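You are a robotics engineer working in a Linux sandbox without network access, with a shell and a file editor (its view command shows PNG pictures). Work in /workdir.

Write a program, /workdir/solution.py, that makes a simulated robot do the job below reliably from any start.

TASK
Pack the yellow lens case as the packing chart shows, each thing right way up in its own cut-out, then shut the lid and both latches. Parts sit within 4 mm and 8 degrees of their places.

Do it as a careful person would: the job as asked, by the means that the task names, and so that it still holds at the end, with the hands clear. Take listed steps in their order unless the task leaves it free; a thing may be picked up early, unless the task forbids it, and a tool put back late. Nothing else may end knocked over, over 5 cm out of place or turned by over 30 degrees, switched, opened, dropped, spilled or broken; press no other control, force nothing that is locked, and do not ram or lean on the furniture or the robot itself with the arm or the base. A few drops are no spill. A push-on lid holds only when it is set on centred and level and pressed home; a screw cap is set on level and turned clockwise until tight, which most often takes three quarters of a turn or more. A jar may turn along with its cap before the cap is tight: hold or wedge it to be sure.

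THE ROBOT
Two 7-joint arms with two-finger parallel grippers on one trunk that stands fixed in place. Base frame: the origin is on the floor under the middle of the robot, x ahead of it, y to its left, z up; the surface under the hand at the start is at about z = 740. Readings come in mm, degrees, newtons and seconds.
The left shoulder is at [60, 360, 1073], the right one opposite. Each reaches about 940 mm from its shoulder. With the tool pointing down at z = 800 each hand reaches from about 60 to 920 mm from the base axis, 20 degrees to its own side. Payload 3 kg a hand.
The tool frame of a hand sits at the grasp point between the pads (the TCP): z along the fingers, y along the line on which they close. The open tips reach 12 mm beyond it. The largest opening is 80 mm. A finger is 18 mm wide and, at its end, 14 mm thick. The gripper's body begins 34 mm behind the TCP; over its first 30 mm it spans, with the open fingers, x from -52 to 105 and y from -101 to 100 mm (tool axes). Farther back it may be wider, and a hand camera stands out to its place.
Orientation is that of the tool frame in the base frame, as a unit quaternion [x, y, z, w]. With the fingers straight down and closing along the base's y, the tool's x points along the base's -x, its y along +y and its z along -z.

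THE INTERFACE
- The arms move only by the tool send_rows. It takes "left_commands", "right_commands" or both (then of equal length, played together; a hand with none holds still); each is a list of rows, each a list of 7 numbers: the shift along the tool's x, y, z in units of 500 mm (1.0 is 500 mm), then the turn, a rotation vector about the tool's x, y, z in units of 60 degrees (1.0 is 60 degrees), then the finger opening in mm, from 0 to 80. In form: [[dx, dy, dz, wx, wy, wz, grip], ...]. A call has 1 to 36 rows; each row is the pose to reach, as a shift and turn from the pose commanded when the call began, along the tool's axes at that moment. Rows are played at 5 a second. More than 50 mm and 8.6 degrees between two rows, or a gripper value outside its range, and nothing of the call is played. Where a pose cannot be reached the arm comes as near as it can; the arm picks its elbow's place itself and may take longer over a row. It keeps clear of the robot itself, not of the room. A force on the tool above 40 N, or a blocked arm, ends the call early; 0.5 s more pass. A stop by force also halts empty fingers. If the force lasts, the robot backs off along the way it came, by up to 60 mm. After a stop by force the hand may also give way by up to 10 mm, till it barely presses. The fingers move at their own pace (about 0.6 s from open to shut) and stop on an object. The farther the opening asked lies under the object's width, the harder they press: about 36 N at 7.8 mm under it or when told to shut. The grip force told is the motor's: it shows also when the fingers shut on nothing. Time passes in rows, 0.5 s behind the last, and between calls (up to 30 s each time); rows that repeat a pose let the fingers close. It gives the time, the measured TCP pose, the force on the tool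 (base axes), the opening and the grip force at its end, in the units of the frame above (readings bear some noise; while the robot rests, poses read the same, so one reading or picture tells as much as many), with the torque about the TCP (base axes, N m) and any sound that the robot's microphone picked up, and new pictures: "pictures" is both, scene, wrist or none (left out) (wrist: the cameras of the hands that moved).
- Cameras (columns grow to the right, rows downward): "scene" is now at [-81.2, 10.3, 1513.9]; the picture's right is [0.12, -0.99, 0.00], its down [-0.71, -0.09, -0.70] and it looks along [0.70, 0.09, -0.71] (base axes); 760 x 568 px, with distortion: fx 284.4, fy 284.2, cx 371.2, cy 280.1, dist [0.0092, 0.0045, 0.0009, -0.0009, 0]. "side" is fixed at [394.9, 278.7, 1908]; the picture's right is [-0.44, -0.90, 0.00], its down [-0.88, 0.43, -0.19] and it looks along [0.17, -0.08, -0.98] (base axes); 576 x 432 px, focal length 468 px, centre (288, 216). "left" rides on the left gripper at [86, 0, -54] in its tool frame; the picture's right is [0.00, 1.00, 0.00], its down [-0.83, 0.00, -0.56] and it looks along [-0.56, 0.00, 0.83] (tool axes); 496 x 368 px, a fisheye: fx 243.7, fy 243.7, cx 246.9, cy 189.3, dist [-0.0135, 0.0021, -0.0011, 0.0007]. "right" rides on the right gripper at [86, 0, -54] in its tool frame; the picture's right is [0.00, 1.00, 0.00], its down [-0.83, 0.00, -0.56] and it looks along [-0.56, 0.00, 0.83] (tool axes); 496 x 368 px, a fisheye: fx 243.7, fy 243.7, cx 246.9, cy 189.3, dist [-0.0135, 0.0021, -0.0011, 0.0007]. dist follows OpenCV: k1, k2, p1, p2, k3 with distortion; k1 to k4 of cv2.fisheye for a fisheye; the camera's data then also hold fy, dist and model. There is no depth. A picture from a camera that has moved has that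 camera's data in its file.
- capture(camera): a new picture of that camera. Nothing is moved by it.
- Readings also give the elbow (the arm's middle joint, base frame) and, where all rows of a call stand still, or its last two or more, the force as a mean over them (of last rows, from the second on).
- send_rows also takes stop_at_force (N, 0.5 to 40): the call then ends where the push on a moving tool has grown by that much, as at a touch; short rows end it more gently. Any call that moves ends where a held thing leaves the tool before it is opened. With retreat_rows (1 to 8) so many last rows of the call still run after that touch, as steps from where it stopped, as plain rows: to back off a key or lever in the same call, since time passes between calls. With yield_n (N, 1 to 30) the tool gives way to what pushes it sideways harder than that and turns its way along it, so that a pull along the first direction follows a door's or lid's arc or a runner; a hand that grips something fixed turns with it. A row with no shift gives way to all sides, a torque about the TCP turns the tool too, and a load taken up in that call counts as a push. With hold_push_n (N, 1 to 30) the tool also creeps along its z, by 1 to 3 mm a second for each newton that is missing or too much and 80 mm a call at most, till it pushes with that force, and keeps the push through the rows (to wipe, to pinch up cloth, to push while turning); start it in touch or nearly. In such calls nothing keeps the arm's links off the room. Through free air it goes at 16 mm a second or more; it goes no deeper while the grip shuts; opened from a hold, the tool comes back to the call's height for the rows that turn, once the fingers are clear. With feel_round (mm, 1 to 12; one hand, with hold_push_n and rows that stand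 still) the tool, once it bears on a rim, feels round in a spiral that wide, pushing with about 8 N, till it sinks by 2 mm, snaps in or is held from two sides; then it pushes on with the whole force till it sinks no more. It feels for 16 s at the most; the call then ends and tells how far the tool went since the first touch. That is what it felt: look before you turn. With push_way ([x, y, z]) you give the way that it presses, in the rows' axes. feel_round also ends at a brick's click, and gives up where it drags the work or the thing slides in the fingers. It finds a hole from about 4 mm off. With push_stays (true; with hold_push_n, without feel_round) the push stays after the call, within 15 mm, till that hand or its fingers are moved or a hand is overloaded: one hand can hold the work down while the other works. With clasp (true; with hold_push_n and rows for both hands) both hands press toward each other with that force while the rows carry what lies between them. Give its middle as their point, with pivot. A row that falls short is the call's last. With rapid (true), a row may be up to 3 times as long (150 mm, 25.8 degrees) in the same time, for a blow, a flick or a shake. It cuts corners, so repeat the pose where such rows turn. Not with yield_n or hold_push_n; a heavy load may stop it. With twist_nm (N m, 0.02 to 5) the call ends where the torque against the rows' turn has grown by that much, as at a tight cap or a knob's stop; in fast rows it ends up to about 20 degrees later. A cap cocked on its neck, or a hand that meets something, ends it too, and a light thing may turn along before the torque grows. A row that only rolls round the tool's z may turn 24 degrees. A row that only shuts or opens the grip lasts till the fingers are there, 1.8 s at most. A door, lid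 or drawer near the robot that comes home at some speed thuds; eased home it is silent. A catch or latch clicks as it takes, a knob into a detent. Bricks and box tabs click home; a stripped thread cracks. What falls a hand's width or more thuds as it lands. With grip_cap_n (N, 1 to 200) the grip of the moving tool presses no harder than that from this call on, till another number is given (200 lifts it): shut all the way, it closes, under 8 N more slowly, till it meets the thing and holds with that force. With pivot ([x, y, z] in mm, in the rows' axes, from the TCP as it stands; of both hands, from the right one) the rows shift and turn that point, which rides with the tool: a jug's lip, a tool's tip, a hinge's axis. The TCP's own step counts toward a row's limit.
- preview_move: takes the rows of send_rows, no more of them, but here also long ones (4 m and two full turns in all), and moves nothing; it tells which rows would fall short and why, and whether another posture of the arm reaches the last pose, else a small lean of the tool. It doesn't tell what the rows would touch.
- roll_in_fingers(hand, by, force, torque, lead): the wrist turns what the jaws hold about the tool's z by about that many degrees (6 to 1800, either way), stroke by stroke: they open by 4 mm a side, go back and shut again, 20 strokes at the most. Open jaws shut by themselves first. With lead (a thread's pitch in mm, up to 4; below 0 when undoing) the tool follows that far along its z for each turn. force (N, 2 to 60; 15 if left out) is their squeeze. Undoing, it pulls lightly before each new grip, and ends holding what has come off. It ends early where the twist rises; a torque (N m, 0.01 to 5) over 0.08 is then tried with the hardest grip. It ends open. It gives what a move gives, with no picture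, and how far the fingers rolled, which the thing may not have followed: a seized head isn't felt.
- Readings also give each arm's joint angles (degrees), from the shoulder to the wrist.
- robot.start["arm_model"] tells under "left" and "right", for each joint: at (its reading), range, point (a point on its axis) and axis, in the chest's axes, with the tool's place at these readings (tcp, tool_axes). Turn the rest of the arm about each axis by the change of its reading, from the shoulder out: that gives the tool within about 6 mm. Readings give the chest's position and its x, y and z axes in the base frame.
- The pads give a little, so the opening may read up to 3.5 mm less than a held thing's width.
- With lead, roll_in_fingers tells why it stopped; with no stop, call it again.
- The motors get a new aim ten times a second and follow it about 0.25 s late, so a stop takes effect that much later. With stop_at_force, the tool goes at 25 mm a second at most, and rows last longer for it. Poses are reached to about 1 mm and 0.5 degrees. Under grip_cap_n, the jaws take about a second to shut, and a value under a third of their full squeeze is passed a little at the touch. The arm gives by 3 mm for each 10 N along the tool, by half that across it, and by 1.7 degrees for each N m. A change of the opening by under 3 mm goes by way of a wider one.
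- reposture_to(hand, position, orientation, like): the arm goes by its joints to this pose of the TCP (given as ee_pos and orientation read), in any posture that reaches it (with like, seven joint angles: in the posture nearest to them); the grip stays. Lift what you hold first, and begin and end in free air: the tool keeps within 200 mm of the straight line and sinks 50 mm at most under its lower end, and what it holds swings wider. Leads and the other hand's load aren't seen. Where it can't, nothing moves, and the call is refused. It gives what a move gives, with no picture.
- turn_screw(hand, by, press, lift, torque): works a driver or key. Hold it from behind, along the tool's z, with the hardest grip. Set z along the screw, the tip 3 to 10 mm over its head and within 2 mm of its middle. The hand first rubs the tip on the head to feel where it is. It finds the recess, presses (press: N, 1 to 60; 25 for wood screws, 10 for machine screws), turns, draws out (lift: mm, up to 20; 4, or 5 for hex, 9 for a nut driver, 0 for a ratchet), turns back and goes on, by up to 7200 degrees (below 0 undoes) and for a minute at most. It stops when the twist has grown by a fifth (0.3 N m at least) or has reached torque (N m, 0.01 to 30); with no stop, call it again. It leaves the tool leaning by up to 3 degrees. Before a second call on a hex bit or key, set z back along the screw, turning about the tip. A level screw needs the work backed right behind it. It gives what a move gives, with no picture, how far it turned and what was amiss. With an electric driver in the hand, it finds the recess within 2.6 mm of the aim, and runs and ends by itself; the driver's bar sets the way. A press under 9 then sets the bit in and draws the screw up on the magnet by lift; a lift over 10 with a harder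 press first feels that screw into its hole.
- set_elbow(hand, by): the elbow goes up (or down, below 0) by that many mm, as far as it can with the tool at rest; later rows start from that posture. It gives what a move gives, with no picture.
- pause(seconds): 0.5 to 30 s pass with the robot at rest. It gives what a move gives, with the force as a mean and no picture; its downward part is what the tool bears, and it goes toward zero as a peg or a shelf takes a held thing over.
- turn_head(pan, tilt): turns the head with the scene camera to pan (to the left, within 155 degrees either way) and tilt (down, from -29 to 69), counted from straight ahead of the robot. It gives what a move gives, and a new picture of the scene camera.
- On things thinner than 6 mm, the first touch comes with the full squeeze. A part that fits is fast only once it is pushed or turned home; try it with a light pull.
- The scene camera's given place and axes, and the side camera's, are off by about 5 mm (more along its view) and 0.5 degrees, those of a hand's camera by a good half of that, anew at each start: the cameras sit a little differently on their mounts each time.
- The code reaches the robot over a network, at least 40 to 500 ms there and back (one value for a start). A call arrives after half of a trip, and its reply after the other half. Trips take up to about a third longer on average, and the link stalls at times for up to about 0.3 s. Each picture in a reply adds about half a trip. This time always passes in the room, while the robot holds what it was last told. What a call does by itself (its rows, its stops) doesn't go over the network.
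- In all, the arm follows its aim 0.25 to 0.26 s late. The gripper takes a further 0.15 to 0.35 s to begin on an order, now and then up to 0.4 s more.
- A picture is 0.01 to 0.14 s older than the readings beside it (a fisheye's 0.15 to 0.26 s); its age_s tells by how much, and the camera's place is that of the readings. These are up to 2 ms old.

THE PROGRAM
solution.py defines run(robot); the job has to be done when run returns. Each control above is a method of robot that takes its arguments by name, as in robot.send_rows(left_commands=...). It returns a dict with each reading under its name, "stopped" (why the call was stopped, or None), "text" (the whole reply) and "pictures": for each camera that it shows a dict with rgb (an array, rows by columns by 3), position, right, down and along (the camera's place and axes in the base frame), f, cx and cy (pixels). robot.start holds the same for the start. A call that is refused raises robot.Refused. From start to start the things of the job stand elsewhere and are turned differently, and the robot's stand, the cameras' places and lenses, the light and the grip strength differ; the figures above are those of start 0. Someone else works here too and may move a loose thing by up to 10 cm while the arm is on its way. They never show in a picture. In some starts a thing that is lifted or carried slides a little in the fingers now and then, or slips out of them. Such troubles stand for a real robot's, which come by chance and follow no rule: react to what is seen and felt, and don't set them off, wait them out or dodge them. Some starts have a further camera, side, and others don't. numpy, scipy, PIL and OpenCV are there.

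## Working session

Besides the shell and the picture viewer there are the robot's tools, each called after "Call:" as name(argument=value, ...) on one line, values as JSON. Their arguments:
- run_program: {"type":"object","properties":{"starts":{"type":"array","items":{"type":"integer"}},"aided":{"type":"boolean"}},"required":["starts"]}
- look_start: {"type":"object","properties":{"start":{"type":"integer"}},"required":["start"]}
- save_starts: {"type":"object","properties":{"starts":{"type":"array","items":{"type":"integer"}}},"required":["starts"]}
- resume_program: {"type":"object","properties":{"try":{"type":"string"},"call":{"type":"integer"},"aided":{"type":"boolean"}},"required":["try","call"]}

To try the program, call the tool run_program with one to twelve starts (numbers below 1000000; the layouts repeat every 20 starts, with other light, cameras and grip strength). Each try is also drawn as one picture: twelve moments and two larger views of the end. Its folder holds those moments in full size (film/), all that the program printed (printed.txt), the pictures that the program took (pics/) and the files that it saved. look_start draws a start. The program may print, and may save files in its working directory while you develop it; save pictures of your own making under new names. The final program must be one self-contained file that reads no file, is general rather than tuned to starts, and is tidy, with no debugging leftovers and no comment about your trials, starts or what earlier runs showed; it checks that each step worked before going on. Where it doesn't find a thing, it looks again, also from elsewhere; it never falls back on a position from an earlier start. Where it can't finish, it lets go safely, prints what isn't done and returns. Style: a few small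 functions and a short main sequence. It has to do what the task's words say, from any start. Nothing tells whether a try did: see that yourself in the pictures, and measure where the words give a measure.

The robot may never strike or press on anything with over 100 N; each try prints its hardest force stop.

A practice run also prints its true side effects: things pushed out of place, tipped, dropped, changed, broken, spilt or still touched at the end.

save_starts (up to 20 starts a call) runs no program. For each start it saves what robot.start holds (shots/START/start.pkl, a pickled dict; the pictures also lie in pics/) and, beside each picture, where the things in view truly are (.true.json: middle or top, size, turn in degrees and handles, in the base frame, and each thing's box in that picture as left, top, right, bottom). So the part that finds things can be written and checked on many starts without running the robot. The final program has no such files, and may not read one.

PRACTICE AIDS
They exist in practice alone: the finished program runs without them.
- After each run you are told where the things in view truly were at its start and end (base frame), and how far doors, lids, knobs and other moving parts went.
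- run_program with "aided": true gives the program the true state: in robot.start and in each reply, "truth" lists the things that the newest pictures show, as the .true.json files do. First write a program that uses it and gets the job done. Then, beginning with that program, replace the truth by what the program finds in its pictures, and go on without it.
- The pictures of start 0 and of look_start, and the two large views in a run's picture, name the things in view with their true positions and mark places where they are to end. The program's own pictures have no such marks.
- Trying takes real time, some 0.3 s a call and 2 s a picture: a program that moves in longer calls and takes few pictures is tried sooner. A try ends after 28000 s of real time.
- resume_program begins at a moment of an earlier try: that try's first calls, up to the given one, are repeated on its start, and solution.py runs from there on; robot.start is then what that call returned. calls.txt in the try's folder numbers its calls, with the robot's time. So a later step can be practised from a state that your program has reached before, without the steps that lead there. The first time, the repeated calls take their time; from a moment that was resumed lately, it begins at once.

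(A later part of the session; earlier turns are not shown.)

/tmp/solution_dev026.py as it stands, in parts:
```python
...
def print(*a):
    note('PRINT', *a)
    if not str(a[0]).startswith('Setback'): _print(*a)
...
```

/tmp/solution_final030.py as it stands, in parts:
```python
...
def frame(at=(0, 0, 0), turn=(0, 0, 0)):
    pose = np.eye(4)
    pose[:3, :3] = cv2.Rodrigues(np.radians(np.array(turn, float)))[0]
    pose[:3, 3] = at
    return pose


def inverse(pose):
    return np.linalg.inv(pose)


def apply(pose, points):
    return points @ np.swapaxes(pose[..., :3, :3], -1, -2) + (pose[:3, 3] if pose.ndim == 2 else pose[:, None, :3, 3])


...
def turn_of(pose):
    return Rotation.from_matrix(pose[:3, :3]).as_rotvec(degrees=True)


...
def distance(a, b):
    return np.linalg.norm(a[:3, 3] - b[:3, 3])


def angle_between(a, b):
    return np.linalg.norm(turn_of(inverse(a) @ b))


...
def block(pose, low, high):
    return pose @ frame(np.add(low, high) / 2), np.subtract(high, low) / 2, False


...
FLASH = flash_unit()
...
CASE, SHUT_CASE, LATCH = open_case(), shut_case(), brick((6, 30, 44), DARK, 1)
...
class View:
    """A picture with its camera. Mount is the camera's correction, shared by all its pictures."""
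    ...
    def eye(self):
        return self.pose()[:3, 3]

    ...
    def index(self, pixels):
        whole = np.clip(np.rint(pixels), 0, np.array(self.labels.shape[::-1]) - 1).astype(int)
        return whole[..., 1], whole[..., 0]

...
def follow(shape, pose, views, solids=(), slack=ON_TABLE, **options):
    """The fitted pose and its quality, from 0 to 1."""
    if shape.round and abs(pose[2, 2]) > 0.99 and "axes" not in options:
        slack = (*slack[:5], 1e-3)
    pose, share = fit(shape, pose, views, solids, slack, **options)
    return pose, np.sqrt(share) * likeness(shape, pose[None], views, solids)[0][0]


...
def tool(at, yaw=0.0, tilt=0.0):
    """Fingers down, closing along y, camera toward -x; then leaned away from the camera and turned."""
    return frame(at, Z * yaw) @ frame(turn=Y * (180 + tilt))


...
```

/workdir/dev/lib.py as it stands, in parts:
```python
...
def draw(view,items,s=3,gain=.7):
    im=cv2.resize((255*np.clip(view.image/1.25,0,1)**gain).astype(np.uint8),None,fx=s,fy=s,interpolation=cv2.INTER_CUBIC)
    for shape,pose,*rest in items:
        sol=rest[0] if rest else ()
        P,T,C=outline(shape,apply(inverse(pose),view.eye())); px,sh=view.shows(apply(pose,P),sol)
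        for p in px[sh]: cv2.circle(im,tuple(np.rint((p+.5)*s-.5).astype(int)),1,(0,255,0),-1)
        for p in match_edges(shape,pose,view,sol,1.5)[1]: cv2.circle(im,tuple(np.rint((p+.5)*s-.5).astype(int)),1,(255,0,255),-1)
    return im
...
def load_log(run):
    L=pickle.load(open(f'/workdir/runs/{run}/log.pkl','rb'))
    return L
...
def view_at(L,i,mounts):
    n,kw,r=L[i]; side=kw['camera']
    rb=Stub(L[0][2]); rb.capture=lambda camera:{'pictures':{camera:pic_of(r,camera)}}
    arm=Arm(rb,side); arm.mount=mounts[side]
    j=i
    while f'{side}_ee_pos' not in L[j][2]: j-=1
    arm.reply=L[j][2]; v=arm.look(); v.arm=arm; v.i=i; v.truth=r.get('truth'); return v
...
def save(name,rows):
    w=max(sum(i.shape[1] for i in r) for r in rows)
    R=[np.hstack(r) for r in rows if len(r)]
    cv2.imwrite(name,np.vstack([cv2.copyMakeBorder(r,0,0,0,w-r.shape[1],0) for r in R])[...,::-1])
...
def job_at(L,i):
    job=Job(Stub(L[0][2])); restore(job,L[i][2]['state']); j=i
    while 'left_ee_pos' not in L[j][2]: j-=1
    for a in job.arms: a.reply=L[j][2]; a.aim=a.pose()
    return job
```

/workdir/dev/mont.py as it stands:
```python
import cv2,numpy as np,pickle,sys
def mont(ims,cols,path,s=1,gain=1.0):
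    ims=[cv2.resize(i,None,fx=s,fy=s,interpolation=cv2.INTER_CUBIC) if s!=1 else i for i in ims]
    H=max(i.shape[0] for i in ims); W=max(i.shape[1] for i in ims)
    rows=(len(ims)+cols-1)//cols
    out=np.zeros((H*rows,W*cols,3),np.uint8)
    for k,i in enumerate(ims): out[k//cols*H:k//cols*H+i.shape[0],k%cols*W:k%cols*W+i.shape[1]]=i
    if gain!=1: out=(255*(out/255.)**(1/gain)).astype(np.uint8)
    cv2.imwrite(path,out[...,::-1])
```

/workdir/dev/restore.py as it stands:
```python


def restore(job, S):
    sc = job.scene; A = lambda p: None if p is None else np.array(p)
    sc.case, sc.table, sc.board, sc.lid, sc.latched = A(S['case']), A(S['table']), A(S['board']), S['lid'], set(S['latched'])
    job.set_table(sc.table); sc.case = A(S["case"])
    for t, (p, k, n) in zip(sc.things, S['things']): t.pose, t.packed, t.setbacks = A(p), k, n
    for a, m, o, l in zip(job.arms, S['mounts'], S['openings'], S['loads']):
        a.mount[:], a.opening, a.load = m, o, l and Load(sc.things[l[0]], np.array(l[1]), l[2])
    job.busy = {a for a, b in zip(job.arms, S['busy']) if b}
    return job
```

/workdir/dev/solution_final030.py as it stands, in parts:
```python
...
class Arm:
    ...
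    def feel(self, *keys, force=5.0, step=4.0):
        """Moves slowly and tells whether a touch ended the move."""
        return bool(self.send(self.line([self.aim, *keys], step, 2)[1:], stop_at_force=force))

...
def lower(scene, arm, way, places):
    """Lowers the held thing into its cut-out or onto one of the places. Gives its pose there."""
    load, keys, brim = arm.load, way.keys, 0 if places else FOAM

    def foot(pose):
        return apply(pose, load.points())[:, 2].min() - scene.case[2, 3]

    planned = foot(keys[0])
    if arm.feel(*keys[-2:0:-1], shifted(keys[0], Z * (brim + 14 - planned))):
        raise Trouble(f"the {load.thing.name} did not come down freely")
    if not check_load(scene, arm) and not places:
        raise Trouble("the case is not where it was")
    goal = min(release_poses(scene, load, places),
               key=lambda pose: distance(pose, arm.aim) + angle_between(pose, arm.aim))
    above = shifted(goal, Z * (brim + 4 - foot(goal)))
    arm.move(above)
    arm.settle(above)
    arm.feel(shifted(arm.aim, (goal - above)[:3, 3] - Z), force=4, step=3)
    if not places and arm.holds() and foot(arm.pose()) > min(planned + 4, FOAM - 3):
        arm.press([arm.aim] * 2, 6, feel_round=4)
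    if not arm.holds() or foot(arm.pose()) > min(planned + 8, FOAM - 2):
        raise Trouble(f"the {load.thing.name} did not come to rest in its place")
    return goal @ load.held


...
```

Call:
run_program(starts=[199,176], aided=true)

```text
start 199: the program ran to its end; ended at 982 s after 504 calls; force stops 0; side effects: none; picture: runs/031_start199/film.png
truly, at the start (base frame, mm): wide lens middle [630.0, -196.0, 770.0], turned -140.0 degrees; portrait lens middle [720.0, 540.0, 778.0], turned 18.0 degrees; fisheye lens middle [619.0, 270.0, 765.0], turned 23.0 degrees; air blower middle [686.0, -427.0, 783.0], turned -17.0 degrees; flash unit middle [462.0, 49.0, 777.0], turned 106.0 degrees; orange battery middle [552.0, -193.0, 767.0], turned -9.0 degrees; orange battery middle [435.0, 263.0, 767.0], turned -91.0 degrees; filter wallet middle [541.0, 487.0, 769.0], turned -65.0 degrees; card holder middle [774.0, -96.0, 763.0], turned 52.0 degrees; lens brush middle [772.0, 149.0, 751.0], turned -30.0 degrees; left lens case latch middle [481.0, 133.0, 776.0], turned to 70.0 degrees (shut 0.0, open 70.0); lens case lid middle [763.0, 48.0, 898.0], turned to 100.0 degrees (shut 0.0, open 100.0); right lens case latch middle [481.0, -37.0, 776.0], turned to 70.0 degrees (shut 0.0, open 70.0); yellow lens case middle [607.0, 48.0, 772.0], turned -90.0 degrees
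truly, at the end (base frame, mm): wide lens middle [657.0, 142.0, 800.0], turned -164.0 degrees; portrait lens middle [657.0, 66.0, 794.0], turned 56.0 degrees; air blower middle [656.0, -56.0, 793.0], turned -3.0 degrees; flash unit middle [571.0, 140.0, 795.0], turned 91.0 degrees; orange battery middle [592.0, 40.0, 799.0], turned -90.0 degrees; orange battery middle [590.0, 82.0, 799.0], turned -90.0 degrees; filter wallet middle [596.0, -31.0, 797.0], turned -90.0 degrees; card holder middle [548.0, -38.0, 801.0], turned 90.0 degrees; right lens case latch middle [505.0, -36.0, 800.0], turned to 0.0 degrees (shut 0.0, open 70.0); left lens case latch middle [505.0, 134.0, 800.0], turned to 0.0 degrees (shut 0.0, open 70.0)
truly, parts that move: left lens case latch turns from 0 (shut) to 70 (open) degrees: 70 at the start, 0 to 70 on the way, 0 at the end; lens case lid turns from 0 (shut) to 100 (open) degrees: 100 at the start, -0 to 100 on the way, -0 at the end; right lens case latch turns from 0 (shut) to 70 (open) degrees: 70 at the start, 0 to 70 on the way, 0 at the end
The case is packed, and its lid and both latches are shut.

start 176: the program ran to its end; ended at 1254 s after 617 calls; force stops 0; side effects: none; picture: runs/031_start176/film.png
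truly, at the start (base frame, mm): wide lens middle [616.0, -156.0, 770.0], turned -31.0 degrees; portrait lens middle [558.0, 492.0, 778.0], turned -2.0 degrees; fisheye lens middle [612.0, 406.0, 765.0], turned -176.0 degrees; air blower middle [517.0, -271.0, 783.0], turned -92.0 degrees; flash unit middle [357.0, -131.0, 777.0], turned 35.0 degrees; orange battery middle [499.0, -349.0, 767.0], turned -142.0 degrees; orange battery middle [534.0, 296.0, 767.0], turned 20.0 degrees; filter wallet middle [599.0, 327.0, 769.0], turned 112.0 degrees; card holder middle [399.0, -209.0, 763.0], turned -139.0 degrees; lens brush middle [384.0, 318.0, 751.0], turned -103.0 degrees; left lens case latch middle [381.0, 133.0, 776.0], turned to 70.0 degrees (shut 0.0, open 70.0); lens case lid middle [663.0, 48.0, 898.0], turned to 100.0 degrees (shut 0.0, open 100.0); yellow lens case middle [507.0, 48.0, 772.0], turned -90.0 degrees; right lens case latch middle [381.0, -37.0, 776.0], turned to 70.0 degrees (shut 0.0, open 70.0); packing chart middle [846.0, 342.0, 873.0], turned -91.0 degrees
truly, at the end (base frame, mm): wide lens middle [556.0, 141.0, 800.0], turned -55.0 degrees; portrait lens middle [556.0, 66.0, 794.0], turned 1.0 degrees; fisheye lens middle [557.0, -1.0, 801.0], turned -144.0 degrees; air blower middle [557.0, -58.0, 793.0], turned -95.0 degrees; flash unit middle [470.0, 138.0, 795.0], turned 90.0 degrees; orange battery middle [491.0, 39.0, 799.0], turned -90.0 degrees; card holder middle [450.0, -40.0, 801.0], turned 90.0 degrees; lens brush middle [442.0, 52.0, 801.0], turned 90.0 degrees; right lens case latch middle [405.0, -38.0, 800.0], turned to 0.1 degrees (shut 0.0, open 70.0); left lens case latch middle [404.0, 132.0, 800.0], turned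 to 0.0 degrees (shut 0.0, open 70.0)
truly, parts that move: left lens case latch turns from 0 (shut) to 70 (open) degrees: 70 at the start, 0 to 70 on the way, 0 at the end; lens case lid turns from 0 (shut) to 100 (open) degrees: 100 at the start, -0 to 100 on the way, -0 at the end; right lens case latch turns from 0 (shut) to 70 (open) degrees: 70 at the start, 0.1 to 70 on the way, 0.1 at the end
The case is packed, and its lid and both latches are shut.
```

```bash
cd /workdir && cp dev/solution_final030.py solution.py && md5sum solution.py; grep -E "STOP|PRINT|thud" runs/031_*/notes.txt | cut -c1-260
```

```text
1f25d851565837fc87424060be1f65d6  solution.py
runs/031_start176/notes.txt:#119 230s PRINT Setback: the wide lens is not where it was.
runs/031_start176/notes.txt:#159 305s STOP stopped in row 7 (right hand): the held thing left the tool; the commanded pose is now the measured one
runs/031_start176/notes.txt:#159 305s PRINT Setback: the right arm stopped: stopped in row 7 (right hand): the held thing left the tool; the commanded pose is now the measured one.
runs/031_start176/notes.txt:#248 476s STOP stopped in row 8 (right hand): the held thing left the tool; the commanded pose is now the measured one
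runs/031_start176/notes.txt:#248 476s PRINT Setback: the right arm stopped: stopped in row 8 (right hand): the held thing left the tool; the commanded pose is now the measured one.
runs/031_start176/notes.txt:#287 580s STOP stopped in row 8 (right hand): the held thing left the tool; the commanded pose is now the measured one
runs/031_start176/notes.txt:#287 580s PRINT Setback: the right arm stopped: stopped in row 8 (right hand): the held thing left the tool; the commanded pose is now the measured one.
runs/031_start176/notes.txt:#353 764s heard: thud
runs/031_start176/notes.txt:#353 764s STOP stopped in row 9 (right hand): the held thing left the tool; the commanded pose is now the measured one
runs/031_start176/notes.txt:#353 764s PRINT Setback: the card holder did not come down freely.
runs/031_start176/notes.txt:#511 1055s STOP stopped in row 7 (right hand): the held thing left the tool; the commanded pose is now the measured one
runs/031_start176/notes.txt:#511 1055s PRINT Setback: the right arm stopped: stopped in row 7 (right hand): the held thing left the tool; the commanded pose is now the measured one.
runs/031_start176/notes.txt:#617 1254s PRINT The case is packed, and its lid and both latches are shut.
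runs/031_start199/notes.txt:#261 504s PRINT Setback: the lens brush is not where it was.
runs/031_start199/notes.txt:#504 982s PRINT The case is packed, and its lid and both latches are shut.
```

```bash
cd /workdir && cat > solution.py <<'E'
def run(robot):
    s = robot.start
    print(s.get("stopped"))
    print([l for l in s["text"].split("\n") if l.startswith(("left_ee", "left_ft", "left_mom", "left_grip", "left_joint", "left_ori", "clock", "heard")) or "feel" in l or "sank" in l])
    print([(t["name"], t["centre"], t.get("yaw")) for t in s.get("truth") or []])
E
```

```text
(no output)
```

Call:
resume_program(try="030_start199", call=237, aided=true)

```text
start 199: the program ran to its end; ended at 450 s after 0 calls; force stops 1, the hardest at 40 N; side effects: mini flash is still touched; picture: runs/032_start199/film.png
truly, at the start (base frame, mm): wide lens middle [630.0, -196.0, 770.0], turned -140.0 degrees; portrait lens middle [720.0, 540.0, 778.0], turned 18.0 degrees; fisheye lens middle [619.0, 270.0, 765.0], turned 23.0 degrees; air blower middle [686.0, -427.0, 783.0], turned -17.0 degrees; flash unit middle [462.0, 49.0, 777.0], turned 106.0 degrees; orange battery middle [552.0, -193.0, 767.0], turned -9.0 degrees; orange battery middle [435.0, 263.0, 767.0], turned -91.0 degrees; filter wallet middle [541.0, 487.0, 769.0], turned -65.0 degrees; card holder middle [774.0, -96.0, 763.0], turned 52.0 degrees; lens brush middle [772.0, 149.0, 751.0], turned -30.0 degrees; left lens case latch middle [481.0, 133.0, 776.0], turned to 70.0 degrees (shut 0.0, open 70.0); lens case lid middle [763.0, 48.0, 898.0], turned to 100.0 degrees (shut 0.0, open 100.0); right lens case latch middle [481.0, -37.0, 776.0], turned to 70.0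 degrees (shut 0.0, open 70.0); yellow lens case middle [607.0, 48.0, 772.0], turned -90.0 degrees
truly, at the end (base frame, mm): wide lens middle [658.0, 142.0, 800.0], turned -154.0 degrees; portrait lens middle [659.0, 66.0, 794.0], turned 52.0 degrees; fisheye lens middle [659.0, -1.0, 801.0], turned 42.0 degrees; air blower middle [659.0, -56.0, 793.0], turned -4.0 degrees; flash unit middle [575.0, 148.0, 836.0], turned 90.0 degrees; orange battery middle [592.0, 40.0, 799.0], turned -90.0 degrees; orange battery middle [593.0, 82.0, 799.0], turned -90.0 degrees; filter wallet middle [599.0, -32.0, 797.0], turned -90.0 degrees; card holder middle [774.0, -96.0, 763.0], turned 52.0 degrees; lens brush middle [772.0, 149.0, 751.0], turned -30.0 degrees; left lens case latch middle [481.0, 133.0, 776.0], turned to 70.0 degrees (shut 0.0, open 70.0); yellow lens case middle [607.0, 48.0, 772.0], turned -90.0 degrees; lens case lid middle [763.0, 48.0, 898.0], turned to 100.0 degrees (shut 0.0, open 100.0); right lens case latch middle [481.0, -37.0, 776.0], turned to 70.0 degrees (shut 0.0, open 70.0); packing chart middle [959.0, 335.0, 873.0], turned -87.0 degrees
truly, parts that move: left lens case latch turns from 0 (shut) to 70 (open) degrees: 70 at the start, 70 to 70 on the way, 70 at the end; lens case lid turns from 0 (shut) to 100 (open) degrees: 100 at the start, 100 to 100 on the way, 100 at the end; right lens case latch turns from 0 (shut) to 70 (open) degrees: 70 at the start, 70 to 70 on the way, 70 at the end
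None
['clock: 449.6', 'left_ee_pos: [576.0, 144.9, 864.4]', 'left_orientation: [0.707, 0.706, 0.002, -0.022]', 'left_ft_force: [-6.1, -1.0, 4.6]', 'left_moment: [0.1, 0.3, -0.13]', 'left_grip_width: 34.0', 'left_grip_force: 30.8', 'left_joint angles: [22.3, 20.8, 0.5, 123.7, -2.1, 37.8, -65.6]']
[('wide lens', [658.0, 142.0, 800.0], -154.0), ('portrait lens', [659.0, 66.0, 794.0], 52.0), ('fisheye lens', [659.0, -1.0, 801.0], 42.0), ('air blower', [659.0, -56.0, 793.0], -4.0), ('flash unit', [575.0, 148.0, 836.0], 90.0), ('orange battery', [592.0, 40.0, 799.0], -90.0), ('orange battery', [593.0, 82.0, 799.0], -90.0), ('filter wallet', [599.0, -32.0, 797.0], -90.0), ('card holder', [774.0, -96.0, 763.0], 52.0), ('lens brush', [772.0, 149.0, 751.0], -30.0), ('left lens case latch', [481.0, 133.0, 776.0], None), ('yellow lens case', [607.0, 48.0, 772.0], -90.0), ('lens case lid', [763.0, 48.0, 898.0], None), ('right lens case latch', [481.0, -37.0, 776.0], None), ('packing chart', [959.0, 335.0, 873.0], -87.0)]
```

Call:
resume_program(try="030_start199", call=254, aided=true)

```text
start 199: the program ran to its end; ended at 493 s after 0 calls; force stops 0; side effects: mini flash is still touched; picture: runs/033_start199/film.png
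truly, at the start (base frame, mm): wide lens middle [630.0, -196.0, 770.0], turned -140.0 degrees; portrait lens middle [720.0, 540.0, 778.0], turned 18.0 degrees; fisheye lens middle [619.0, 270.0, 765.0], turned 23.0 degrees; air blower middle [686.0, -427.0, 783.0], turned -17.0 degrees; flash unit middle [462.0, 49.0, 777.0], turned 106.0 degrees; orange battery middle [552.0, -193.0, 767.0], turned -9.0 degrees; orange battery middle [435.0, 263.0, 767.0], turned -91.0 degrees; filter wallet middle [541.0, 487.0, 769.0], turned -65.0 degrees; card holder middle [774.0, -96.0, 763.0], turned 52.0 degrees; lens brush middle [772.0, 149.0, 751.0], turned -30.0 degrees; left lens case latch middle [481.0, 133.0, 776.0], turned to 70.0 degrees (shut 0.0, open 70.0); lens case lid middle [763.0, 48.0, 898.0], turned to 100.0 degrees (shut 0.0, open 100.0); right lens case latch middle [481.0, -37.0, 776.0], turned to 70.0 degrees (shut 0.0, open 70.0); yellow lens case middle [607.0, 48.0, 772.0], turned -90.0 degrees
truly, at the end (base frame, mm): wide lens middle [658.0, 142.0, 800.0], turned -154.0 degrees; portrait lens middle [659.0, 66.0, 794.0], turned 52.0 degrees; fisheye lens middle [659.0, -1.0, 801.0], turned 42.0 degrees; air blower middle [659.0, -56.0, 793.0], turned -4.0 degrees; flash unit middle [573.0, 149.0, 836.0], turned 90.0 degrees; orange battery middle [592.0, 40.0, 799.0], turned -90.0 degrees; orange battery middle [593.0, 82.0, 799.0], turned -90.0 degrees; filter wallet middle [599.0, -32.0, 797.0], turned -90.0 degrees; card holder middle [774.0, -96.0, 763.0], turned 52.0 degrees; lens brush middle [772.0, 149.0, 751.0], turned -30.0 degrees; left lens case latch middle [481.0, 133.0, 776.0], turned to 70.0 degrees (shut 0.0, open 70.0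); yellow lens case middle [607.0, 48.0, 772.0], turned -90.0 degrees; lens case lid middle [763.0, 48.0, 898.0], turned to 100.0 degrees (shut 0.0, open 100.0); right lens case latch middle [481.0, -37.0, 776.0], turned to 70.0 degrees (shut 0.0, open 70.0); packing chart middle [959.0, 335.0, 873.0], turned -87.0 degrees
truly, parts that move: left lens case latch turns from 0 (shut) to 70 (open) degrees: 70 at the start, 70 to 70 on the way, 70 at the end; lens case lid turns from 0 (shut) to 100 (open) degrees: 100 at the start, 100 to 100 on the way, 100 at the end; right lens case latch turns from 0 (shut) to 70 (open) degrees: 70 at the start, 70 to 70 on the way, 70 at the end
None
['clock: 493.3', 'left_ee_pos: [573.5, 146.0, 864.3]', 'left_orientation: [0.706, 0.708, 0.001, -0.022]', 'left_ft_force: [-0.8, -1.3, 4.1]', 'left_moment: [0.09, -0.04, -0.03]', 'left_grip_width: 34.0', 'left_grip_force: 30.8', 'left_joint angles: [20.8, 20.4, 2.0, 124.3, -2.7, 37.6, -65.0]']
[('wide lens', [658.0, 142.0, 800.0], -154.0), ('portrait lens', [659.0, 66.0, 794.0], 52.0), ('fisheye lens', [659.0, -1.0, 801.0], 42.0), ('air blower', [659.0, -56.0, 793.0], -4.0), ('flash unit', [573.0, 149.0, 836.0], 90.0), ('orange battery', [592.0, 40.0, 799.0], -90.0), ('orange battery', [593.0, 82.0, 799.0], -90.0), ('filter wallet', [599.0, -32.0, 797.0], -90.0), ('card holder', [774.0, -96.0, 763.0], 52.0), ('lens brush', [772.0, 149.0, 751.0], -30.0), ('left lens case latch', [481.0, 133.0, 776.0], None), ('yellow lens case', [607.0, 48.0, 772.0], -90.0), ('lens case lid', [763.0, 48.0, 898.0], None), ('right lens case latch', [481.0, -37.0, 776.0], None), ('packing chart', [959.0, 335.0, 873.0], -87.0)]
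```

```bash
cd /workdir && cp dev/solution_final030.py solution.py && md5sum solution.py
```

```text
1f25d851565837fc87424060be1f65d6  solution.py
```

```bash
cd /workdir && cat > /tmp/fl.py <<'E'
exec(open('/workdir/dev/lib.py').read())
note=lambda *a:None
R='/workdir/runs/030_start199/pics/'
def pic(n):
    j=json.load(open(R+n+'.json')); j['rgb']=cv2.imread(R+n+'.png')[...,::-1].copy(); return j
m={'left':np.zeros(6),'right':np.zeros(6)}
cam=np.eye(4); cam[:3,:3]=Rotation.from_matrix(np.array([[0,1,0],[-.828,0,-.561],[-.561,0,.828]]).T).as_matrix(); cam[:3,3]=(86,0,-54)
def view(n,gap):
    v=View(pic(n),m[n.split('_')[1]]); pose=v.told@inverse(cam); gap/=2
    b=[block(pose,(-25,-103,-100),(19,103,-33))]
    for side in (pose,pose@frame(turn=Z*180)):
        b+=[block(side,(-11,gap-.5,-12),(11,gap+16,13.5)),block(side,(-12,gap+2,-40),(12,gap+29,-8))]
    v.blinds=b; v.hand=pose; return v
vs=[view(n,80) for n in '008_left 012_left 016_left 025_right 028_right 032_right'.split()]
case,q=follow(CASE,frame((612.4,48.2,740)),vs,slack=(10,10,.2,1e-3,1e-3,5),reaches=(8,4,2,1,1),calibrate=True); print(q,case[:3,3],m)
ims=[]
for n in '266_left 275_left 286_left 293_left 306_left 325_left'.split():
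    v=view(n,34); hand=v.hand; held=inverse(tool((0,0,66-37)))
    pose=hand@held
    sunk=follow(FLASH,pose,[v],(),(.5,.5,8,.5,.5,.5),axes=np.eye(3)); turned=follow(FLASH,pose,[v],(),(8,.5,8,1,15,1),axes=hand[:3,:3])
    f=lambda r:'q%.2f d%s a%s'%(r[1],((inverse(hand)@r[0]-held)[:3,3]).round(1),turn_of(inverse(pose)@r[0]).round(1))
    print(n,hand[:3,3].round(1),'sunk',f(sunk),'turned',f(turned))
    ims.append(draw(v,[(FLASH,turned[0])],2)[200:736,300:700])
save('/tmp/fl.png',[ims[:3],ims[3:]])
E
python3 /tmp/fl.py; cat > solution.py <<'E'
def run(robot):
    s = robot.start
    print(s.get("stopped"))
    print([l for l in s["text"].split("\n") if l.startswith(("left_ee", "left_ft", "left_mom", "left_grip", "left_ori", "clock", "heard"))])
E
```

```text
0.9386336452623809 [612.62  48.06 740.03] {'left': array([-1.61,  3.29, -1.36, -0.06,  0.37, -0.33]), 'right': array([-1.76,  1.32,  0.04, -0.14,  0.15, -0.21])}
266_left [570.8 139.6 879.8] sunk q0.50 d[-0.  -0.1 -1.3] a[ 0.1  0.  -0.1] turned q0.71 d[-4.6 -0.3  0.3] a[ 0.5 -2.1  0.4]
275_left [573.5 141.2 916.3] sunk q0.49 d[-0.  -0.3 -2.4] a[ 0.1  0.  -0. ] turned q0.61 d[ 2.2 -0.3  0.7] a[0.5 5.4 0.5]
286_left [573.3 142.9 879.6] sunk q0.50 d[ 0.  -0.3 -2.2] a[ 0.1  0.1 -0. ] turned q0.74 d[-3.1 -0.3  0.2] a[0.5 0.2 0.4]
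293_left [572.4 143.9 917.2] sunk q0.46 d[ 0.1  0.  -3. ] a[-0.  0. -0.] turned q0.68 d[ 1.  -0.2  1.2] a[0.5 5.7 0.3]
306_left [589.7 331.2 821.5] sunk q0.67 d[ 0.1 -0.7  0.3] a[-0.1  0.   0.3] turned q0.71 d[ 1.9 -0.2 -1. ] a[-0.1  3.6  0.3]
325_left [571.6 140.2 879.9] sunk q0.57 d[ 0.  -0.2 -0.8] a[ 0.1 -0.1 -0.1] turned q0.74 d[-4.6 -0.2  1.2] a[ 0.6 -2.   0.1]
```

Call:
resume_program(try="030_start199", call=236, aided=true)

```text
start 199: the program ran to its end; ended at 432 s after 0 calls; force stops 1, the hardest at 40 N; side effects: mini flash is still touched; picture: runs/034_start199/film.png
truly, at the start (base frame, mm): wide lens middle [630.0, -196.0, 770.0], turned -140.0 degrees; portrait lens middle [720.0, 540.0, 778.0], turned 18.0 degrees; fisheye lens middle [619.0, 270.0, 765.0], turned 23.0 degrees; air blower middle [686.0, -427.0, 783.0], turned -17.0 degrees; flash unit middle [462.0, 49.0, 777.0], turned 106.0 degrees; orange battery middle [552.0, -193.0, 767.0], turned -9.0 degrees; orange battery middle [435.0, 263.0, 767.0], turned -91.0 degrees; filter wallet middle [541.0, 487.0, 769.0], turned -65.0 degrees; card holder middle [774.0, -96.0, 763.0], turned 52.0 degrees; lens brush middle [772.0, 149.0, 751.0], turned -30.0 degrees; left lens case latch middle [481.0, 133.0, 776.0], turned to 70.0 degrees (shut 0.0, open 70.0); lens case lid middle [763.0, 48.0, 898.0], turned to 100.0 degrees (shut 0.0, open 100.0); right lens case latch middle [481.0, -37.0, 776.0], turned to 70.0 degrees (shut 0.0, open 70.0); yellow lens case middle [607.0, 48.0, 772.0], turned -90.0 degrees
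truly, at the end (base frame, mm): wide lens middle [658.0, 142.0, 800.0], turned -154.0 degrees; portrait lens middle [659.0, 66.0, 794.0], turned 52.0 degrees; fisheye lens middle [659.0, -1.0, 801.0], turned 42.0 degrees; air blower middle [659.0, -56.0, 793.0], turned -4.0 degrees; flash unit middle [574.0, 145.0, 836.0], turned 90.0 degrees; orange battery middle [592.0, 40.0, 799.0], turned -90.0 degrees; orange battery middle [593.0, 82.0, 799.0], turned -90.0 degrees; filter wallet middle [599.0, -32.0, 797.0], turned -90.0 degrees; card holder middle [774.0, -96.0, 763.0], turned 52.0 degrees; lens brush middle [772.0, 149.0, 751.0], turned -30.0 degrees; left lens case latch middle [481.0, 133.0, 776.0], turned to 70.0 degrees (shut 0.0, open 70.0); yellow lens case middle [607.0, 48.0, 772.0], turned -90.0 degrees; lens case lid middle [763.0, 48.0, 898.0], turned to 100.0 degrees (shut 0.0, open 100.0); right lens case latch middle [481.0, -37.0, 776.0], turned to 70.0 degrees (shut 0.0, open 70.0); packing chart middle [959.0, 335.0, 873.0], turned -87.0 degrees
truly, parts that move: left lens case latch turns from 0 (shut) to 70 (open) degrees: 70 at the start, 70 to 70 on the way, 70 at the end; lens case lid turns from 0 (shut) to 100 (open) degrees: 100 at the start, 100 to 100 on the way, 100 at the end; right lens case latch turns from 0 (shut) to 70 (open) degrees: 70 at the start, 70 to 70 on the way, 70 at the end
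stopped in row 4 (left hand): the force on the tool changed by as much as was asked; the commanded pose now lies on the row's line, as far along as the tool got
['clock: 432.3', 'left_ee_pos: [574.6, 143.1, 864.9]', 'left_orientation: [0.708, 0.706, 0.006, -0.021]', 'left_ft_force: [0.3, -0.4, -0.5]', 'left_moment: [0.05, -0.03, 0.0]', 'left_grip_width: 34.1', 'left_grip_force: 30.5']
```

```bash
cd /workdir && cp dev/solution_final030.py solution.py && md5sum solution.py
```

```text
1f25d851565837fc87424060be1f65d6  solution.py
```

View /tmp/fl.png

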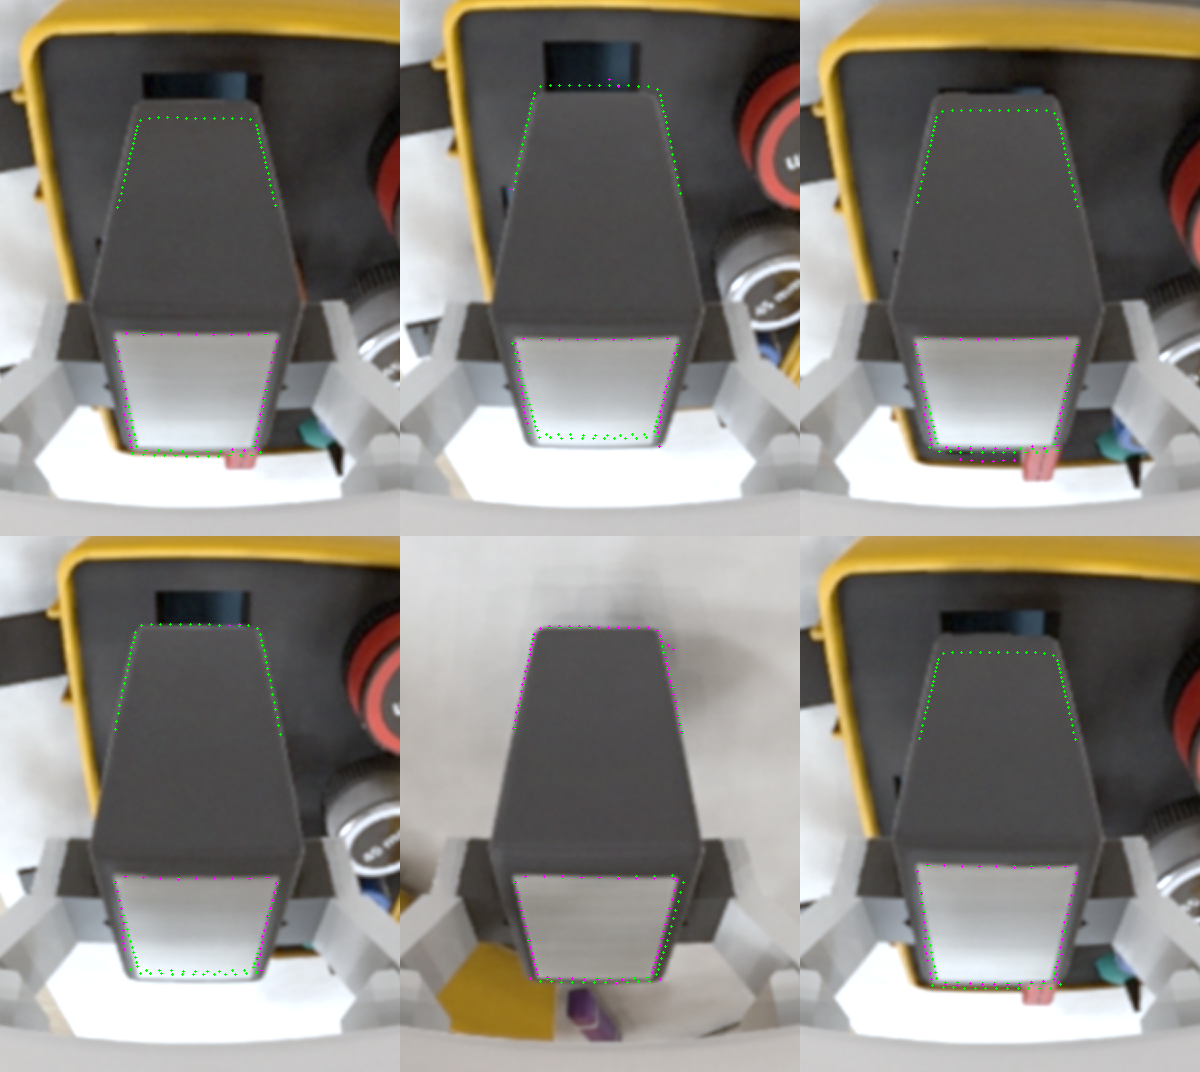

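```bash
cd /workdir && cat > /tmp/ld.py <<'E'
exec(open('/workdir/dev/lib.py').read())
note=lambda *a:None
from multiprocessing import Pool
def one(run):
    out=[]
    try: L=pickle.load(open(run+'/log.pkl','rb'))
    except Exception: return out
    for i,(n,kw,r) in enumerate(L):
        if n!='capture' or not r.get('state'): continue
        a=('left','right').index(kw['camera']); l=r['state']['loads'][a]
        if not l or 'stop_at_force' not in L[i-1][1]: continue
        job=job_at(L,i); arm=job.arms[a]
        v=view_at(L,i,{kw['camera']:arm.mount}); hand=arm.pose(); load=arm.load; shape=load.thing.shape; pose=hand@load.held
        sunk=follow(shape,pose,[v],(),(.5,.5,8,.5,.5,.5),axes=np.eye(3)); turned=follow(shape,pose,[v],(),(8,.5,8,1,15,1),axes=hand[:3,:3])
        over=(np.abs(apply(inverse(job.scene.case),pose[:3,3])[:2])<(95,140)).all()
        press=any('feel_round' in L[j][1] for j in range(i+1,min(i+8,len(L))))
        out.append((run[-12:],i,load.thing.name,bool(over),sunk[1],turned[1],distance(sunk[0],pose),distance(turned[0],pose),angle_between(turned[0],pose),press))
    return out
runs=sorted(glob.glob('/workdir/runs/02[026]_*')+glob.glob('/workdir/runs/031_*')+glob.glob('/workdir/runs/019_*')+glob.glob('/workdir/runs/021_*'))
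with Pool(6) as p: R=sum(p.map(one,runs),[])
pickle.dump(R,open('/tmp/ld.pkl','wb'))
for name in sorted({r[2] for r in R}):
    for over in (True,False):
        Q=[r for r in R if r[2]==name and r[3]==over]
        if Q: print(name,'case' if over else 'table',len(Q),'sunk',np.percentile([r[4] for r in Q],(0,10,50)).round(2),'gain',np.percentile([r[5]-r[4] for r in Q],(50,90,100)).round(2),'sunk d>2.5',sum(r[6]>2.5 for r in Q),'press',sum(r[9] for r in Q))
for r in R:
    if r[4]<min(.55,r[5]-.15) or r[9]: print(*[('%.2f'%x if isinstance(x,float) else x) for x in r],'TURNED' if r[4]<min(.55,r[5]-.15) else '')
E
nproc; OMP_NUM_THREADS=1 timeout 560 python3 /tmp/ld.py; awk '{d=$2-p; p=$2; if(d>6 && $1<240) printf "%s %s %.1f; ",$1,$4,d}' runs/030_start199/calls.txt
```

```text
2
air blower case 62 sunk [0.79 0.82 0.85] gain [0.01 0.03 0.05] sunk d>2.5 0 press 1
air blower table 3 sunk [0.62 0.63 0.66] gain [0.06 0.21 0.25] sunk d>2.5 1 press 0
battery case 123 sunk [0.53 0.67 0.81] gain [0.09 0.21 0.34] sunk d>2.5 2 press 17
battery table 14 sunk [0.44 0.56 0.83] gain [0.   0.08 0.09] sunk d>2.5 0 press 0
card holder case 60 sunk [0.77 0.87 0.91] gain [0.   0.02 0.13] sunk d>2.5 0 press 16
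card holder table 14 sunk [0.75 0.8  0.89] gain [0.   0.06 0.1 ] sunk d>2.5 2 press 0
filter wallet case 62 sunk [0.62 0.73 0.84] gain [-0.    0.    0.04] sunk d>2.5 0 press 6
filter wallet table 16 sunk [0.31 0.84 0.89] gain [0.   0.03 0.05] sunk d>2.5 1 press 0
fisheye lens case 61 sunk [0.64 0.69 0.75] gain [0.04 0.09 0.12] sunk d>2.5 3 press 25
fisheye lens table 8 sunk [0.67 0.73 0.78] gain [0.03 0.12 0.13] sunk d>2.5 1 press 0
flash unit case 59 sunk [0.54 0.6  0.71] gain [0.14 0.19 0.23] sunk d>2.5 1 press 14
flash unit table 6 sunk [0.66 0.67 0.69] gain [0.07 0.14 0.14] sunk d>2.5 1 press 0
lens brush case 71 sunk [0.47 0.61 0.7 ] gain [0.   0.03 0.15] sunk d>2.5 3 press 28
lens brush table 28 sunk [0.5  0.64 0.76] gain [0.   0.1  0.27] sunk d>2.5 3 press 0
portrait lens case 64 sunk [0.   0.64 0.75] gain [0.   0.08 0.11] sunk d>2.5 2 press 17
portrait lens table 13 sunk [0.13 0.38 0.51] gain [0.05 0.19 0.23] sunk d>2.5 1 press 0
wide lens case 57 sunk [0.51 0.61 0.73] gain [0.02 0.08 0.21] sunk d>2.5 0 press 21
wide lens table 9 sunk [0.23 0.6  0.86] gain [0.   0.01 0.04] sunk d>2.5 1 press 0
/019_start83 82 fisheye lens True 0.72 0.79 0.85 2.45 1.25 True 
/019_start83 108 portrait lens True 0.70 0.72 0.75 1.10 0.90 True 
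/019_start83 130 lens brush True 0.68 0.68 1.05 1.05 0.54 True 
/019_start84 248 card holder True 0.92 0.91 0.64 0.64 0.47 True 
/019_start85 237 portrait lens False 0.44 0.67 1.23 1.76 5.99 False TURNED
/019_start87 314 wide lens True 0.72 0.76 0.38 1.82 0.02 True 
/019_start87 380 lens brush False 0.50 0.77 2.60 1.40 4.17 False TURNED
/019_start87 586 battery True 0.71 0.89 1.14 3.24 4.14 True 
/019_start88 271 lens brush True 0.76 0.77 0.43 0.94 1.68 True 
/019_start88 315 filter wallet True 0.74 0.74 0.73 1.33 0.38 True 
/019_start89 135 wide lens True 0.68 0.73 0.21 2.39 0.31 True 
/019_start90 506 battery True 0.83 0.91 1.07 2.40 2.69 True 
/019_start90 559 portrait lens False 0.53 0.69 5.91 2.48 0.59 False TURNED
/019_start90 580 portrait lens False 0.38 0.56 0.90 1.41 2.47 False TURNED
/019_start90 632 portrait lens True 0.54 0.65 0.78 2.27 1.05 True 
/019_start91 131 fisheye lens True 0.64 0.75 0.20 1.23 1.50 True 
/019_start91 491 flash unit True 0.70 0.77 1.14 3.42 0.54 True 
/019_start92 173 portrait lens True 0.89 0.89 1.37 1.20 1.28 True 
/019_start92 204 wide lens True 0.77 0.78 0.91 1.53 0.16 True 
/019_start92 303 lens brush True 0.75 0.77 4.02 4.60 1.08 True 
/019_start92 580 lens brush True 0.91 0.91 1.65 1.75 1.36 True 
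/019_start93 183 fisheye lens True 0.73 0.79 0.97 2.82 1.34 True 
/019_start93 204 portrait lens True 0.75 0.77 1.95 2.56 1.33 True 
/019_start93 405 battery True 0.69 0.89 1.13 3.22 2.02 True 
/019_start93 578 flash unit True 0.75 0.89 0.14 5.09 1.20 True 
/019_start93 765 wide lens True 0.73 0.73 0.47 1.19 0.41 True 
/019_start94 129 fisheye lens True 0.72 0.73 0.79 1.96 0.39 True 
/019_start94 327 wide lens True 0.77 0.78 0.55 1.00 0.34 True 
/019_start94 398 lens brush True 0.68 0.67 1.08 1.36 0.74 True 
/019_start94 418 lens brush True 0.62 0.64 1.40 1.01 1.55 True 
/019_start94 576 lens brush True 0.71 0.72 0.34 0.35 0.32 True 
/019_start94 639 portrait lens False 0.13 0.32 0.34 7.43 4.53 False TURNED
020_start100 84 fisheye lens True 0.76 0.78 0.50 2.17 0.86 True 
020_start100 107 portrait lens True 0.75 0.75 1.04 1.20 0.72 True 
020_start100 229 battery True 0.87 0.91 0.74 1.94 2.30 True 
020_start100 272 flash unit True 0.76 0.91 0.30 3.67 1.70 True 
020_start102 83 fisheye lens True 0.69 0.78 0.45 2.53 0.72 True 
020_start102 193 card holder True 0.92 0.92 0.69 1.22 0.71 True 
020_start102 255 battery True 0.80 0.88 1.69 3.20 1.93 True 
020_start102 300 flash unit True 0.77 0.90 0.29 3.77 2.58 True 
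020_start103 238 flash unit True 0.76 0.91 0.64 4.48 1.22 True 
020_start104 226 wide lens True 0.62 0.75 0.35 2.69 1.04 True 
020_start104 248 card holder True 0.92 0.94 0.99 1.89 0.73 True 
020_start105 141 portrait lens True 0.76 0.77 1.17 1.74 0.56 True 
020_start106 191 lens brush True 0.74 0.74 0.22 0.41 0.20 True 
/020_start95 84 fisheye lens True 0.71 0.78 0.33 2.29 1.04 True 
/020_start95 146 card holder True 0.88 0.87 1.11 1.61 0.75 True 
/020_start95 173 filter wallet True 0.69 0.73 1.60 2.43 1.19 True 
/020_start96 83 fisheye lens True 0.73 0.80 0.30 3.30 0.81 True 
/020_start96 105 portrait lens True 0.76 0.74 1.33 1.93 0.89 True 
/020_start96 205 lens brush True 0.71 0.71 1.15 1.31 0.21 True 
/020_start97 147 fisheye lens True 0.82 0.84 0.54 2.07 0.86 True 
/020_start97 191 wide lens True 0.73 0.74 0.56 1.21 0.47 True 
/020_start97 215 lens brush True 0.75 0.75 0.69 0.69 0.19 True 
/020_start97 264 battery True 0.67 0.91 0.57 2.47 1.22 True 
/020_start97 288 battery True 0.89 0.89 0.70 1.49 1.96 True 
/020_start97 309 flash unit True 0.71 0.91 0.42 5.58 2.56 True 
/020_start98 109 portrait lens True 0.69 0.75 1.05 2.11 0.20 True 
/020_start98 136 wide lens True 0.73 0.74 0.29 1.09 0.23 True 
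/020_start98 355 filter wallet True 0.74 0.74 0.95 1.21 0.47 True 
/020_start99 108 portrait lens True 0.62 0.71 0.35 2.40 0.67 True 
/020_start99 159 filter wallet True 0.72 0.70 0.82 1.54 0.30 True 
/020_start99 225 flash unit True 0.63 0.68 0.59 3.43 0.43 True 
/020_start99 371 card holder True 0.92 0.92 0.77 0.76 0.14 True 
021_start108 82 fisheye lens True 0.71 0.77 0.37 2.06 1.02 True 
021_start108 662 portrait lens True 0.62 0.70 0.41 1.52 0.79 True 
021_start109 203 fisheye lens True 0.72 0.81 0.40 2.93 0.95 True 
021_start109 257 wide lens True 0.59 0.72 0.77 3.28 1.08 True 
021_start109 417 card holder True 0.88 0.89 0.75 0.52 1.64 True 
021_start109 646 lens brush True 0.71 0.71 2.67 2.72 0.70 True 
021_start109 665 lens brush True 0.76 0.72 0.17 1.19 3.17 True 
021_start109 686 lens brush True 0.74 0.75 0.70 1.02 1.53 True 
021_start110 184 fisheye lens True 0.67 0.78 0.32 3.58 1.38 True 
021_start110 525 flash unit True 0.64 0.81 0.43 4.49 0.97 True 
021_start111 182 wide lens True 0.70 0.76 0.29 1.48 0.24 True 
021_start111 205 lens brush True 0.61 0.60 0.51 0.48 0.13 True 
021_start111 387 battery True 0.84 0.86 0.97 1.41 0.20 True 
021_start112 124 fisheye lens True 0.74 0.73 0.82 1.91 0.60 True 
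021_start112 230 lens brush True 0.75 0.75 0.62 0.81 0.18 True 
021_start113 522 wide lens True 0.69 0.75 0.61 1.73 0.36 True 
021_start114 156 fisheye lens True 0.74 0.76 0.90 0.91 0.28 True 
021_start114 235 portrait lens True 0.00 0.06 0.02 4.25 7.05 True 
021_start114 365 portrait lens True 0.85 0.85 0.84 0.89 1.39 True 
021_start114 504 wide lens True 0.68 0.70 0.95 1.61 0.17 True 
021_start114 578 lens brush True 0.68 0.68 1.07 1.02 0.29 True 
021_start114 598 lens brush True 0.68 0.69 0.95 1.03 0.48 True 
021_start114 622 battery True 0.87 0.90 1.57 2.61 1.75 True 
021_start114 647 battery True 0.89 0.90 1.54 2.54 0.83 True 
021_start115 84 fisheye lens True 0.66 0.78 0.34 3.07 0.50 True 
021_start115 407 flash unit True 0.76 0.90 0.64 4.41 1.12 True 
021_start115 475 wide lens True 0.77 0.81 0.77 1.55 0.45 True 
021_start116 197 portrait lens True 0.80 0.80 0.87 1.03 1.35 True 
021_start116 250 lens brush True 0.70 0.70 0.96 1.11 0.34 True 
021_start116 273 card holder True 0.91 0.92 0.62 0.67 1.18 True 
021_start116 407 flash unit True 0.83 0.84 4.34 3.84 0.37 True 
021_start117 79 fisheye lens True 0.73 0.82 0.50 2.85 1.59 True 
021_start117 167 wide lens True 0.75 0.72 1.04 2.00 0.29 True 
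021_start117 305 card holder True 0.83 0.91 0.87 1.60 0.89 True 
021_start117 332 battery True 0.70 0.88 0.93 3.68 2.07 True 
021_start118 82 fisheye lens True 0.78 0.80 0.52 1.28 0.72 True 
022_start119 166 wide lens True 0.76 0.77 1.02 1.83 0.38 True 
022_start119 467 lens brush True 0.69 0.69 0.97 2.48 0.80 True 
022_start119 488 lens brush True 0.73 0.75 0.72 0.96 2.46 True 
022_start119 509 lens brush True 0.72 0.73 0.48 0.75 2.25 True 
022_start119 616 card holder True 0.92 0.91 0.69 1.17 0.47 True 
022_start120 84 fisheye lens True 0.74 0.80 0.19 2.71 0.98 True 
022_start120 187 card holder True 0.91 0.89 0.87 0.95 0.31 True 
022_start121 148 lens brush True 0.73 0.75 1.11 1.10 0.45 True 
022_start122 128 fisheye lens True 0.77 0.79 0.50 2.08 0.60 True 
022_start122 214 portrait lens True 0.44 0.43 0.11 0.42 0.54 True 
022_start122 328 card holder True 0.90 0.90 0.94 0.83 0.45 True 
022_start123 84 fisheye lens True 0.73 0.80 3.54 3.33 1.88 True 
022_start123 176 lens brush True 0.64 0.67 2.49 2.21 0.14 True 
022_start124 111 portrait lens True 0.76 0.76 1.35 1.60 0.86 True 
022_start125 261 card holder True 0.91 0.92 0.79 0.64 0.44 True 
022_start126 81 fisheye lens True 0.73 0.82 0.47 3.12 0.69 True 
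022_start126 130 wide lens True 0.59 0.79 0.68 2.85 0.62 True 
022_start126 262 flash unit True 0.76 0.75 0.81 1.31 1.02 True 
022_start127 107 portrait lens True 0.77 0.77 1.13 1.20 0.93 True 
022_start127 291 battery True 0.90 0.89 1.35 2.04 2.36 True 
022_start127 333 flash unit True 0.76 0.80 0.75 2.84 1.02 True 
022_start129 88 fisheye lens True 0.73 0.80 0.54 2.23 0.89 True 
022_start129 325 flash unit True 0.82 0.90 0.27 6.25 1.12 True 
022_start130 258 battery True 0.78 0.91 0.21 2.18 3.35 True 
026_start131 161 wide lens True 0.76 0.81 0.92 1.82 0.21 True 
026_start131 228 filter wallet True 0.73 0.74 0.56 0.50 0.48 True 
026_start133 375 wide lens True 0.73 0.78 0.51 1.29 0.08 True 
026_start134 80 fisheye lens True 0.75 0.73 0.88 1.79 0.28 True 
026_start134 200 lens brush True 0.68 0.66 0.67 0.86 0.62 True 
026_start135 296 wide lens True 0.78 0.80 0.28 0.83 0.26 True 
026_start136 298 card holder True 0.88 0.91 0.45 0.40 1.22 True 
026_start136 342 battery True 0.90 0.90 0.81 0.94 1.33 True 
026_start137 77 fisheye lens True 0.73 0.84 0.36 2.83 1.37 True 
026_start137 97 portrait lens True 0.67 0.75 1.36 2.87 0.59 True 
026_start137 122 wide lens True 0.78 0.80 0.56 1.39 0.11 True 
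026_start137 147 lens brush True 0.73 0.73 1.47 1.73 0.42 True 
026_start137 192 battery True 0.89 0.88 1.76 1.81 2.15 True 
026_start137 221 battery True 0.72 0.89 2.50 4.02 1.58 True 
026_start138 82 fisheye lens True 0.76 0.79 0.46 1.93 0.71 True 
026_start138 322 wide lens True 0.54 0.75 0.81 3.27 0.31 False TURNED
026_start139 433 card holder True 0.92 0.92 0.36 0.55 0.94 True 
026_start142 59 air blower True 0.82 0.87 1.11 1.03 1.25 True 
026_start142 162 card holder True 0.89 0.92 0.38 1.72 0.42 True 
026_start142 208 lens brush True 0.75 0.75 0.23 0.28 0.46 True 
026_start142 270 flash unit True 0.78 0.91 0.14 4.15 2.75 True 
026_start144 247 battery True 0.53 0.87 2.26 5.32 1.78 True TURNED
026_start149 138 wide lens True 0.60 0.76 0.64 3.29 0.15 True 
026_start149 158 card holder True 0.92 0.92 0.53 0.72 0.13 True 
026_start149 220 lens brush True 0.74 0.74 1.46 1.53 0.20 True 
031_start176 229 lens brush True 0.69 0.70 1.35 1.20 0.43 True 
031_start199 162 filter wallet True 0.94 0.94 0.83 0.88 0.46 True 
43 reposture_to 32.2; 237 send_rows 17.3; 
```

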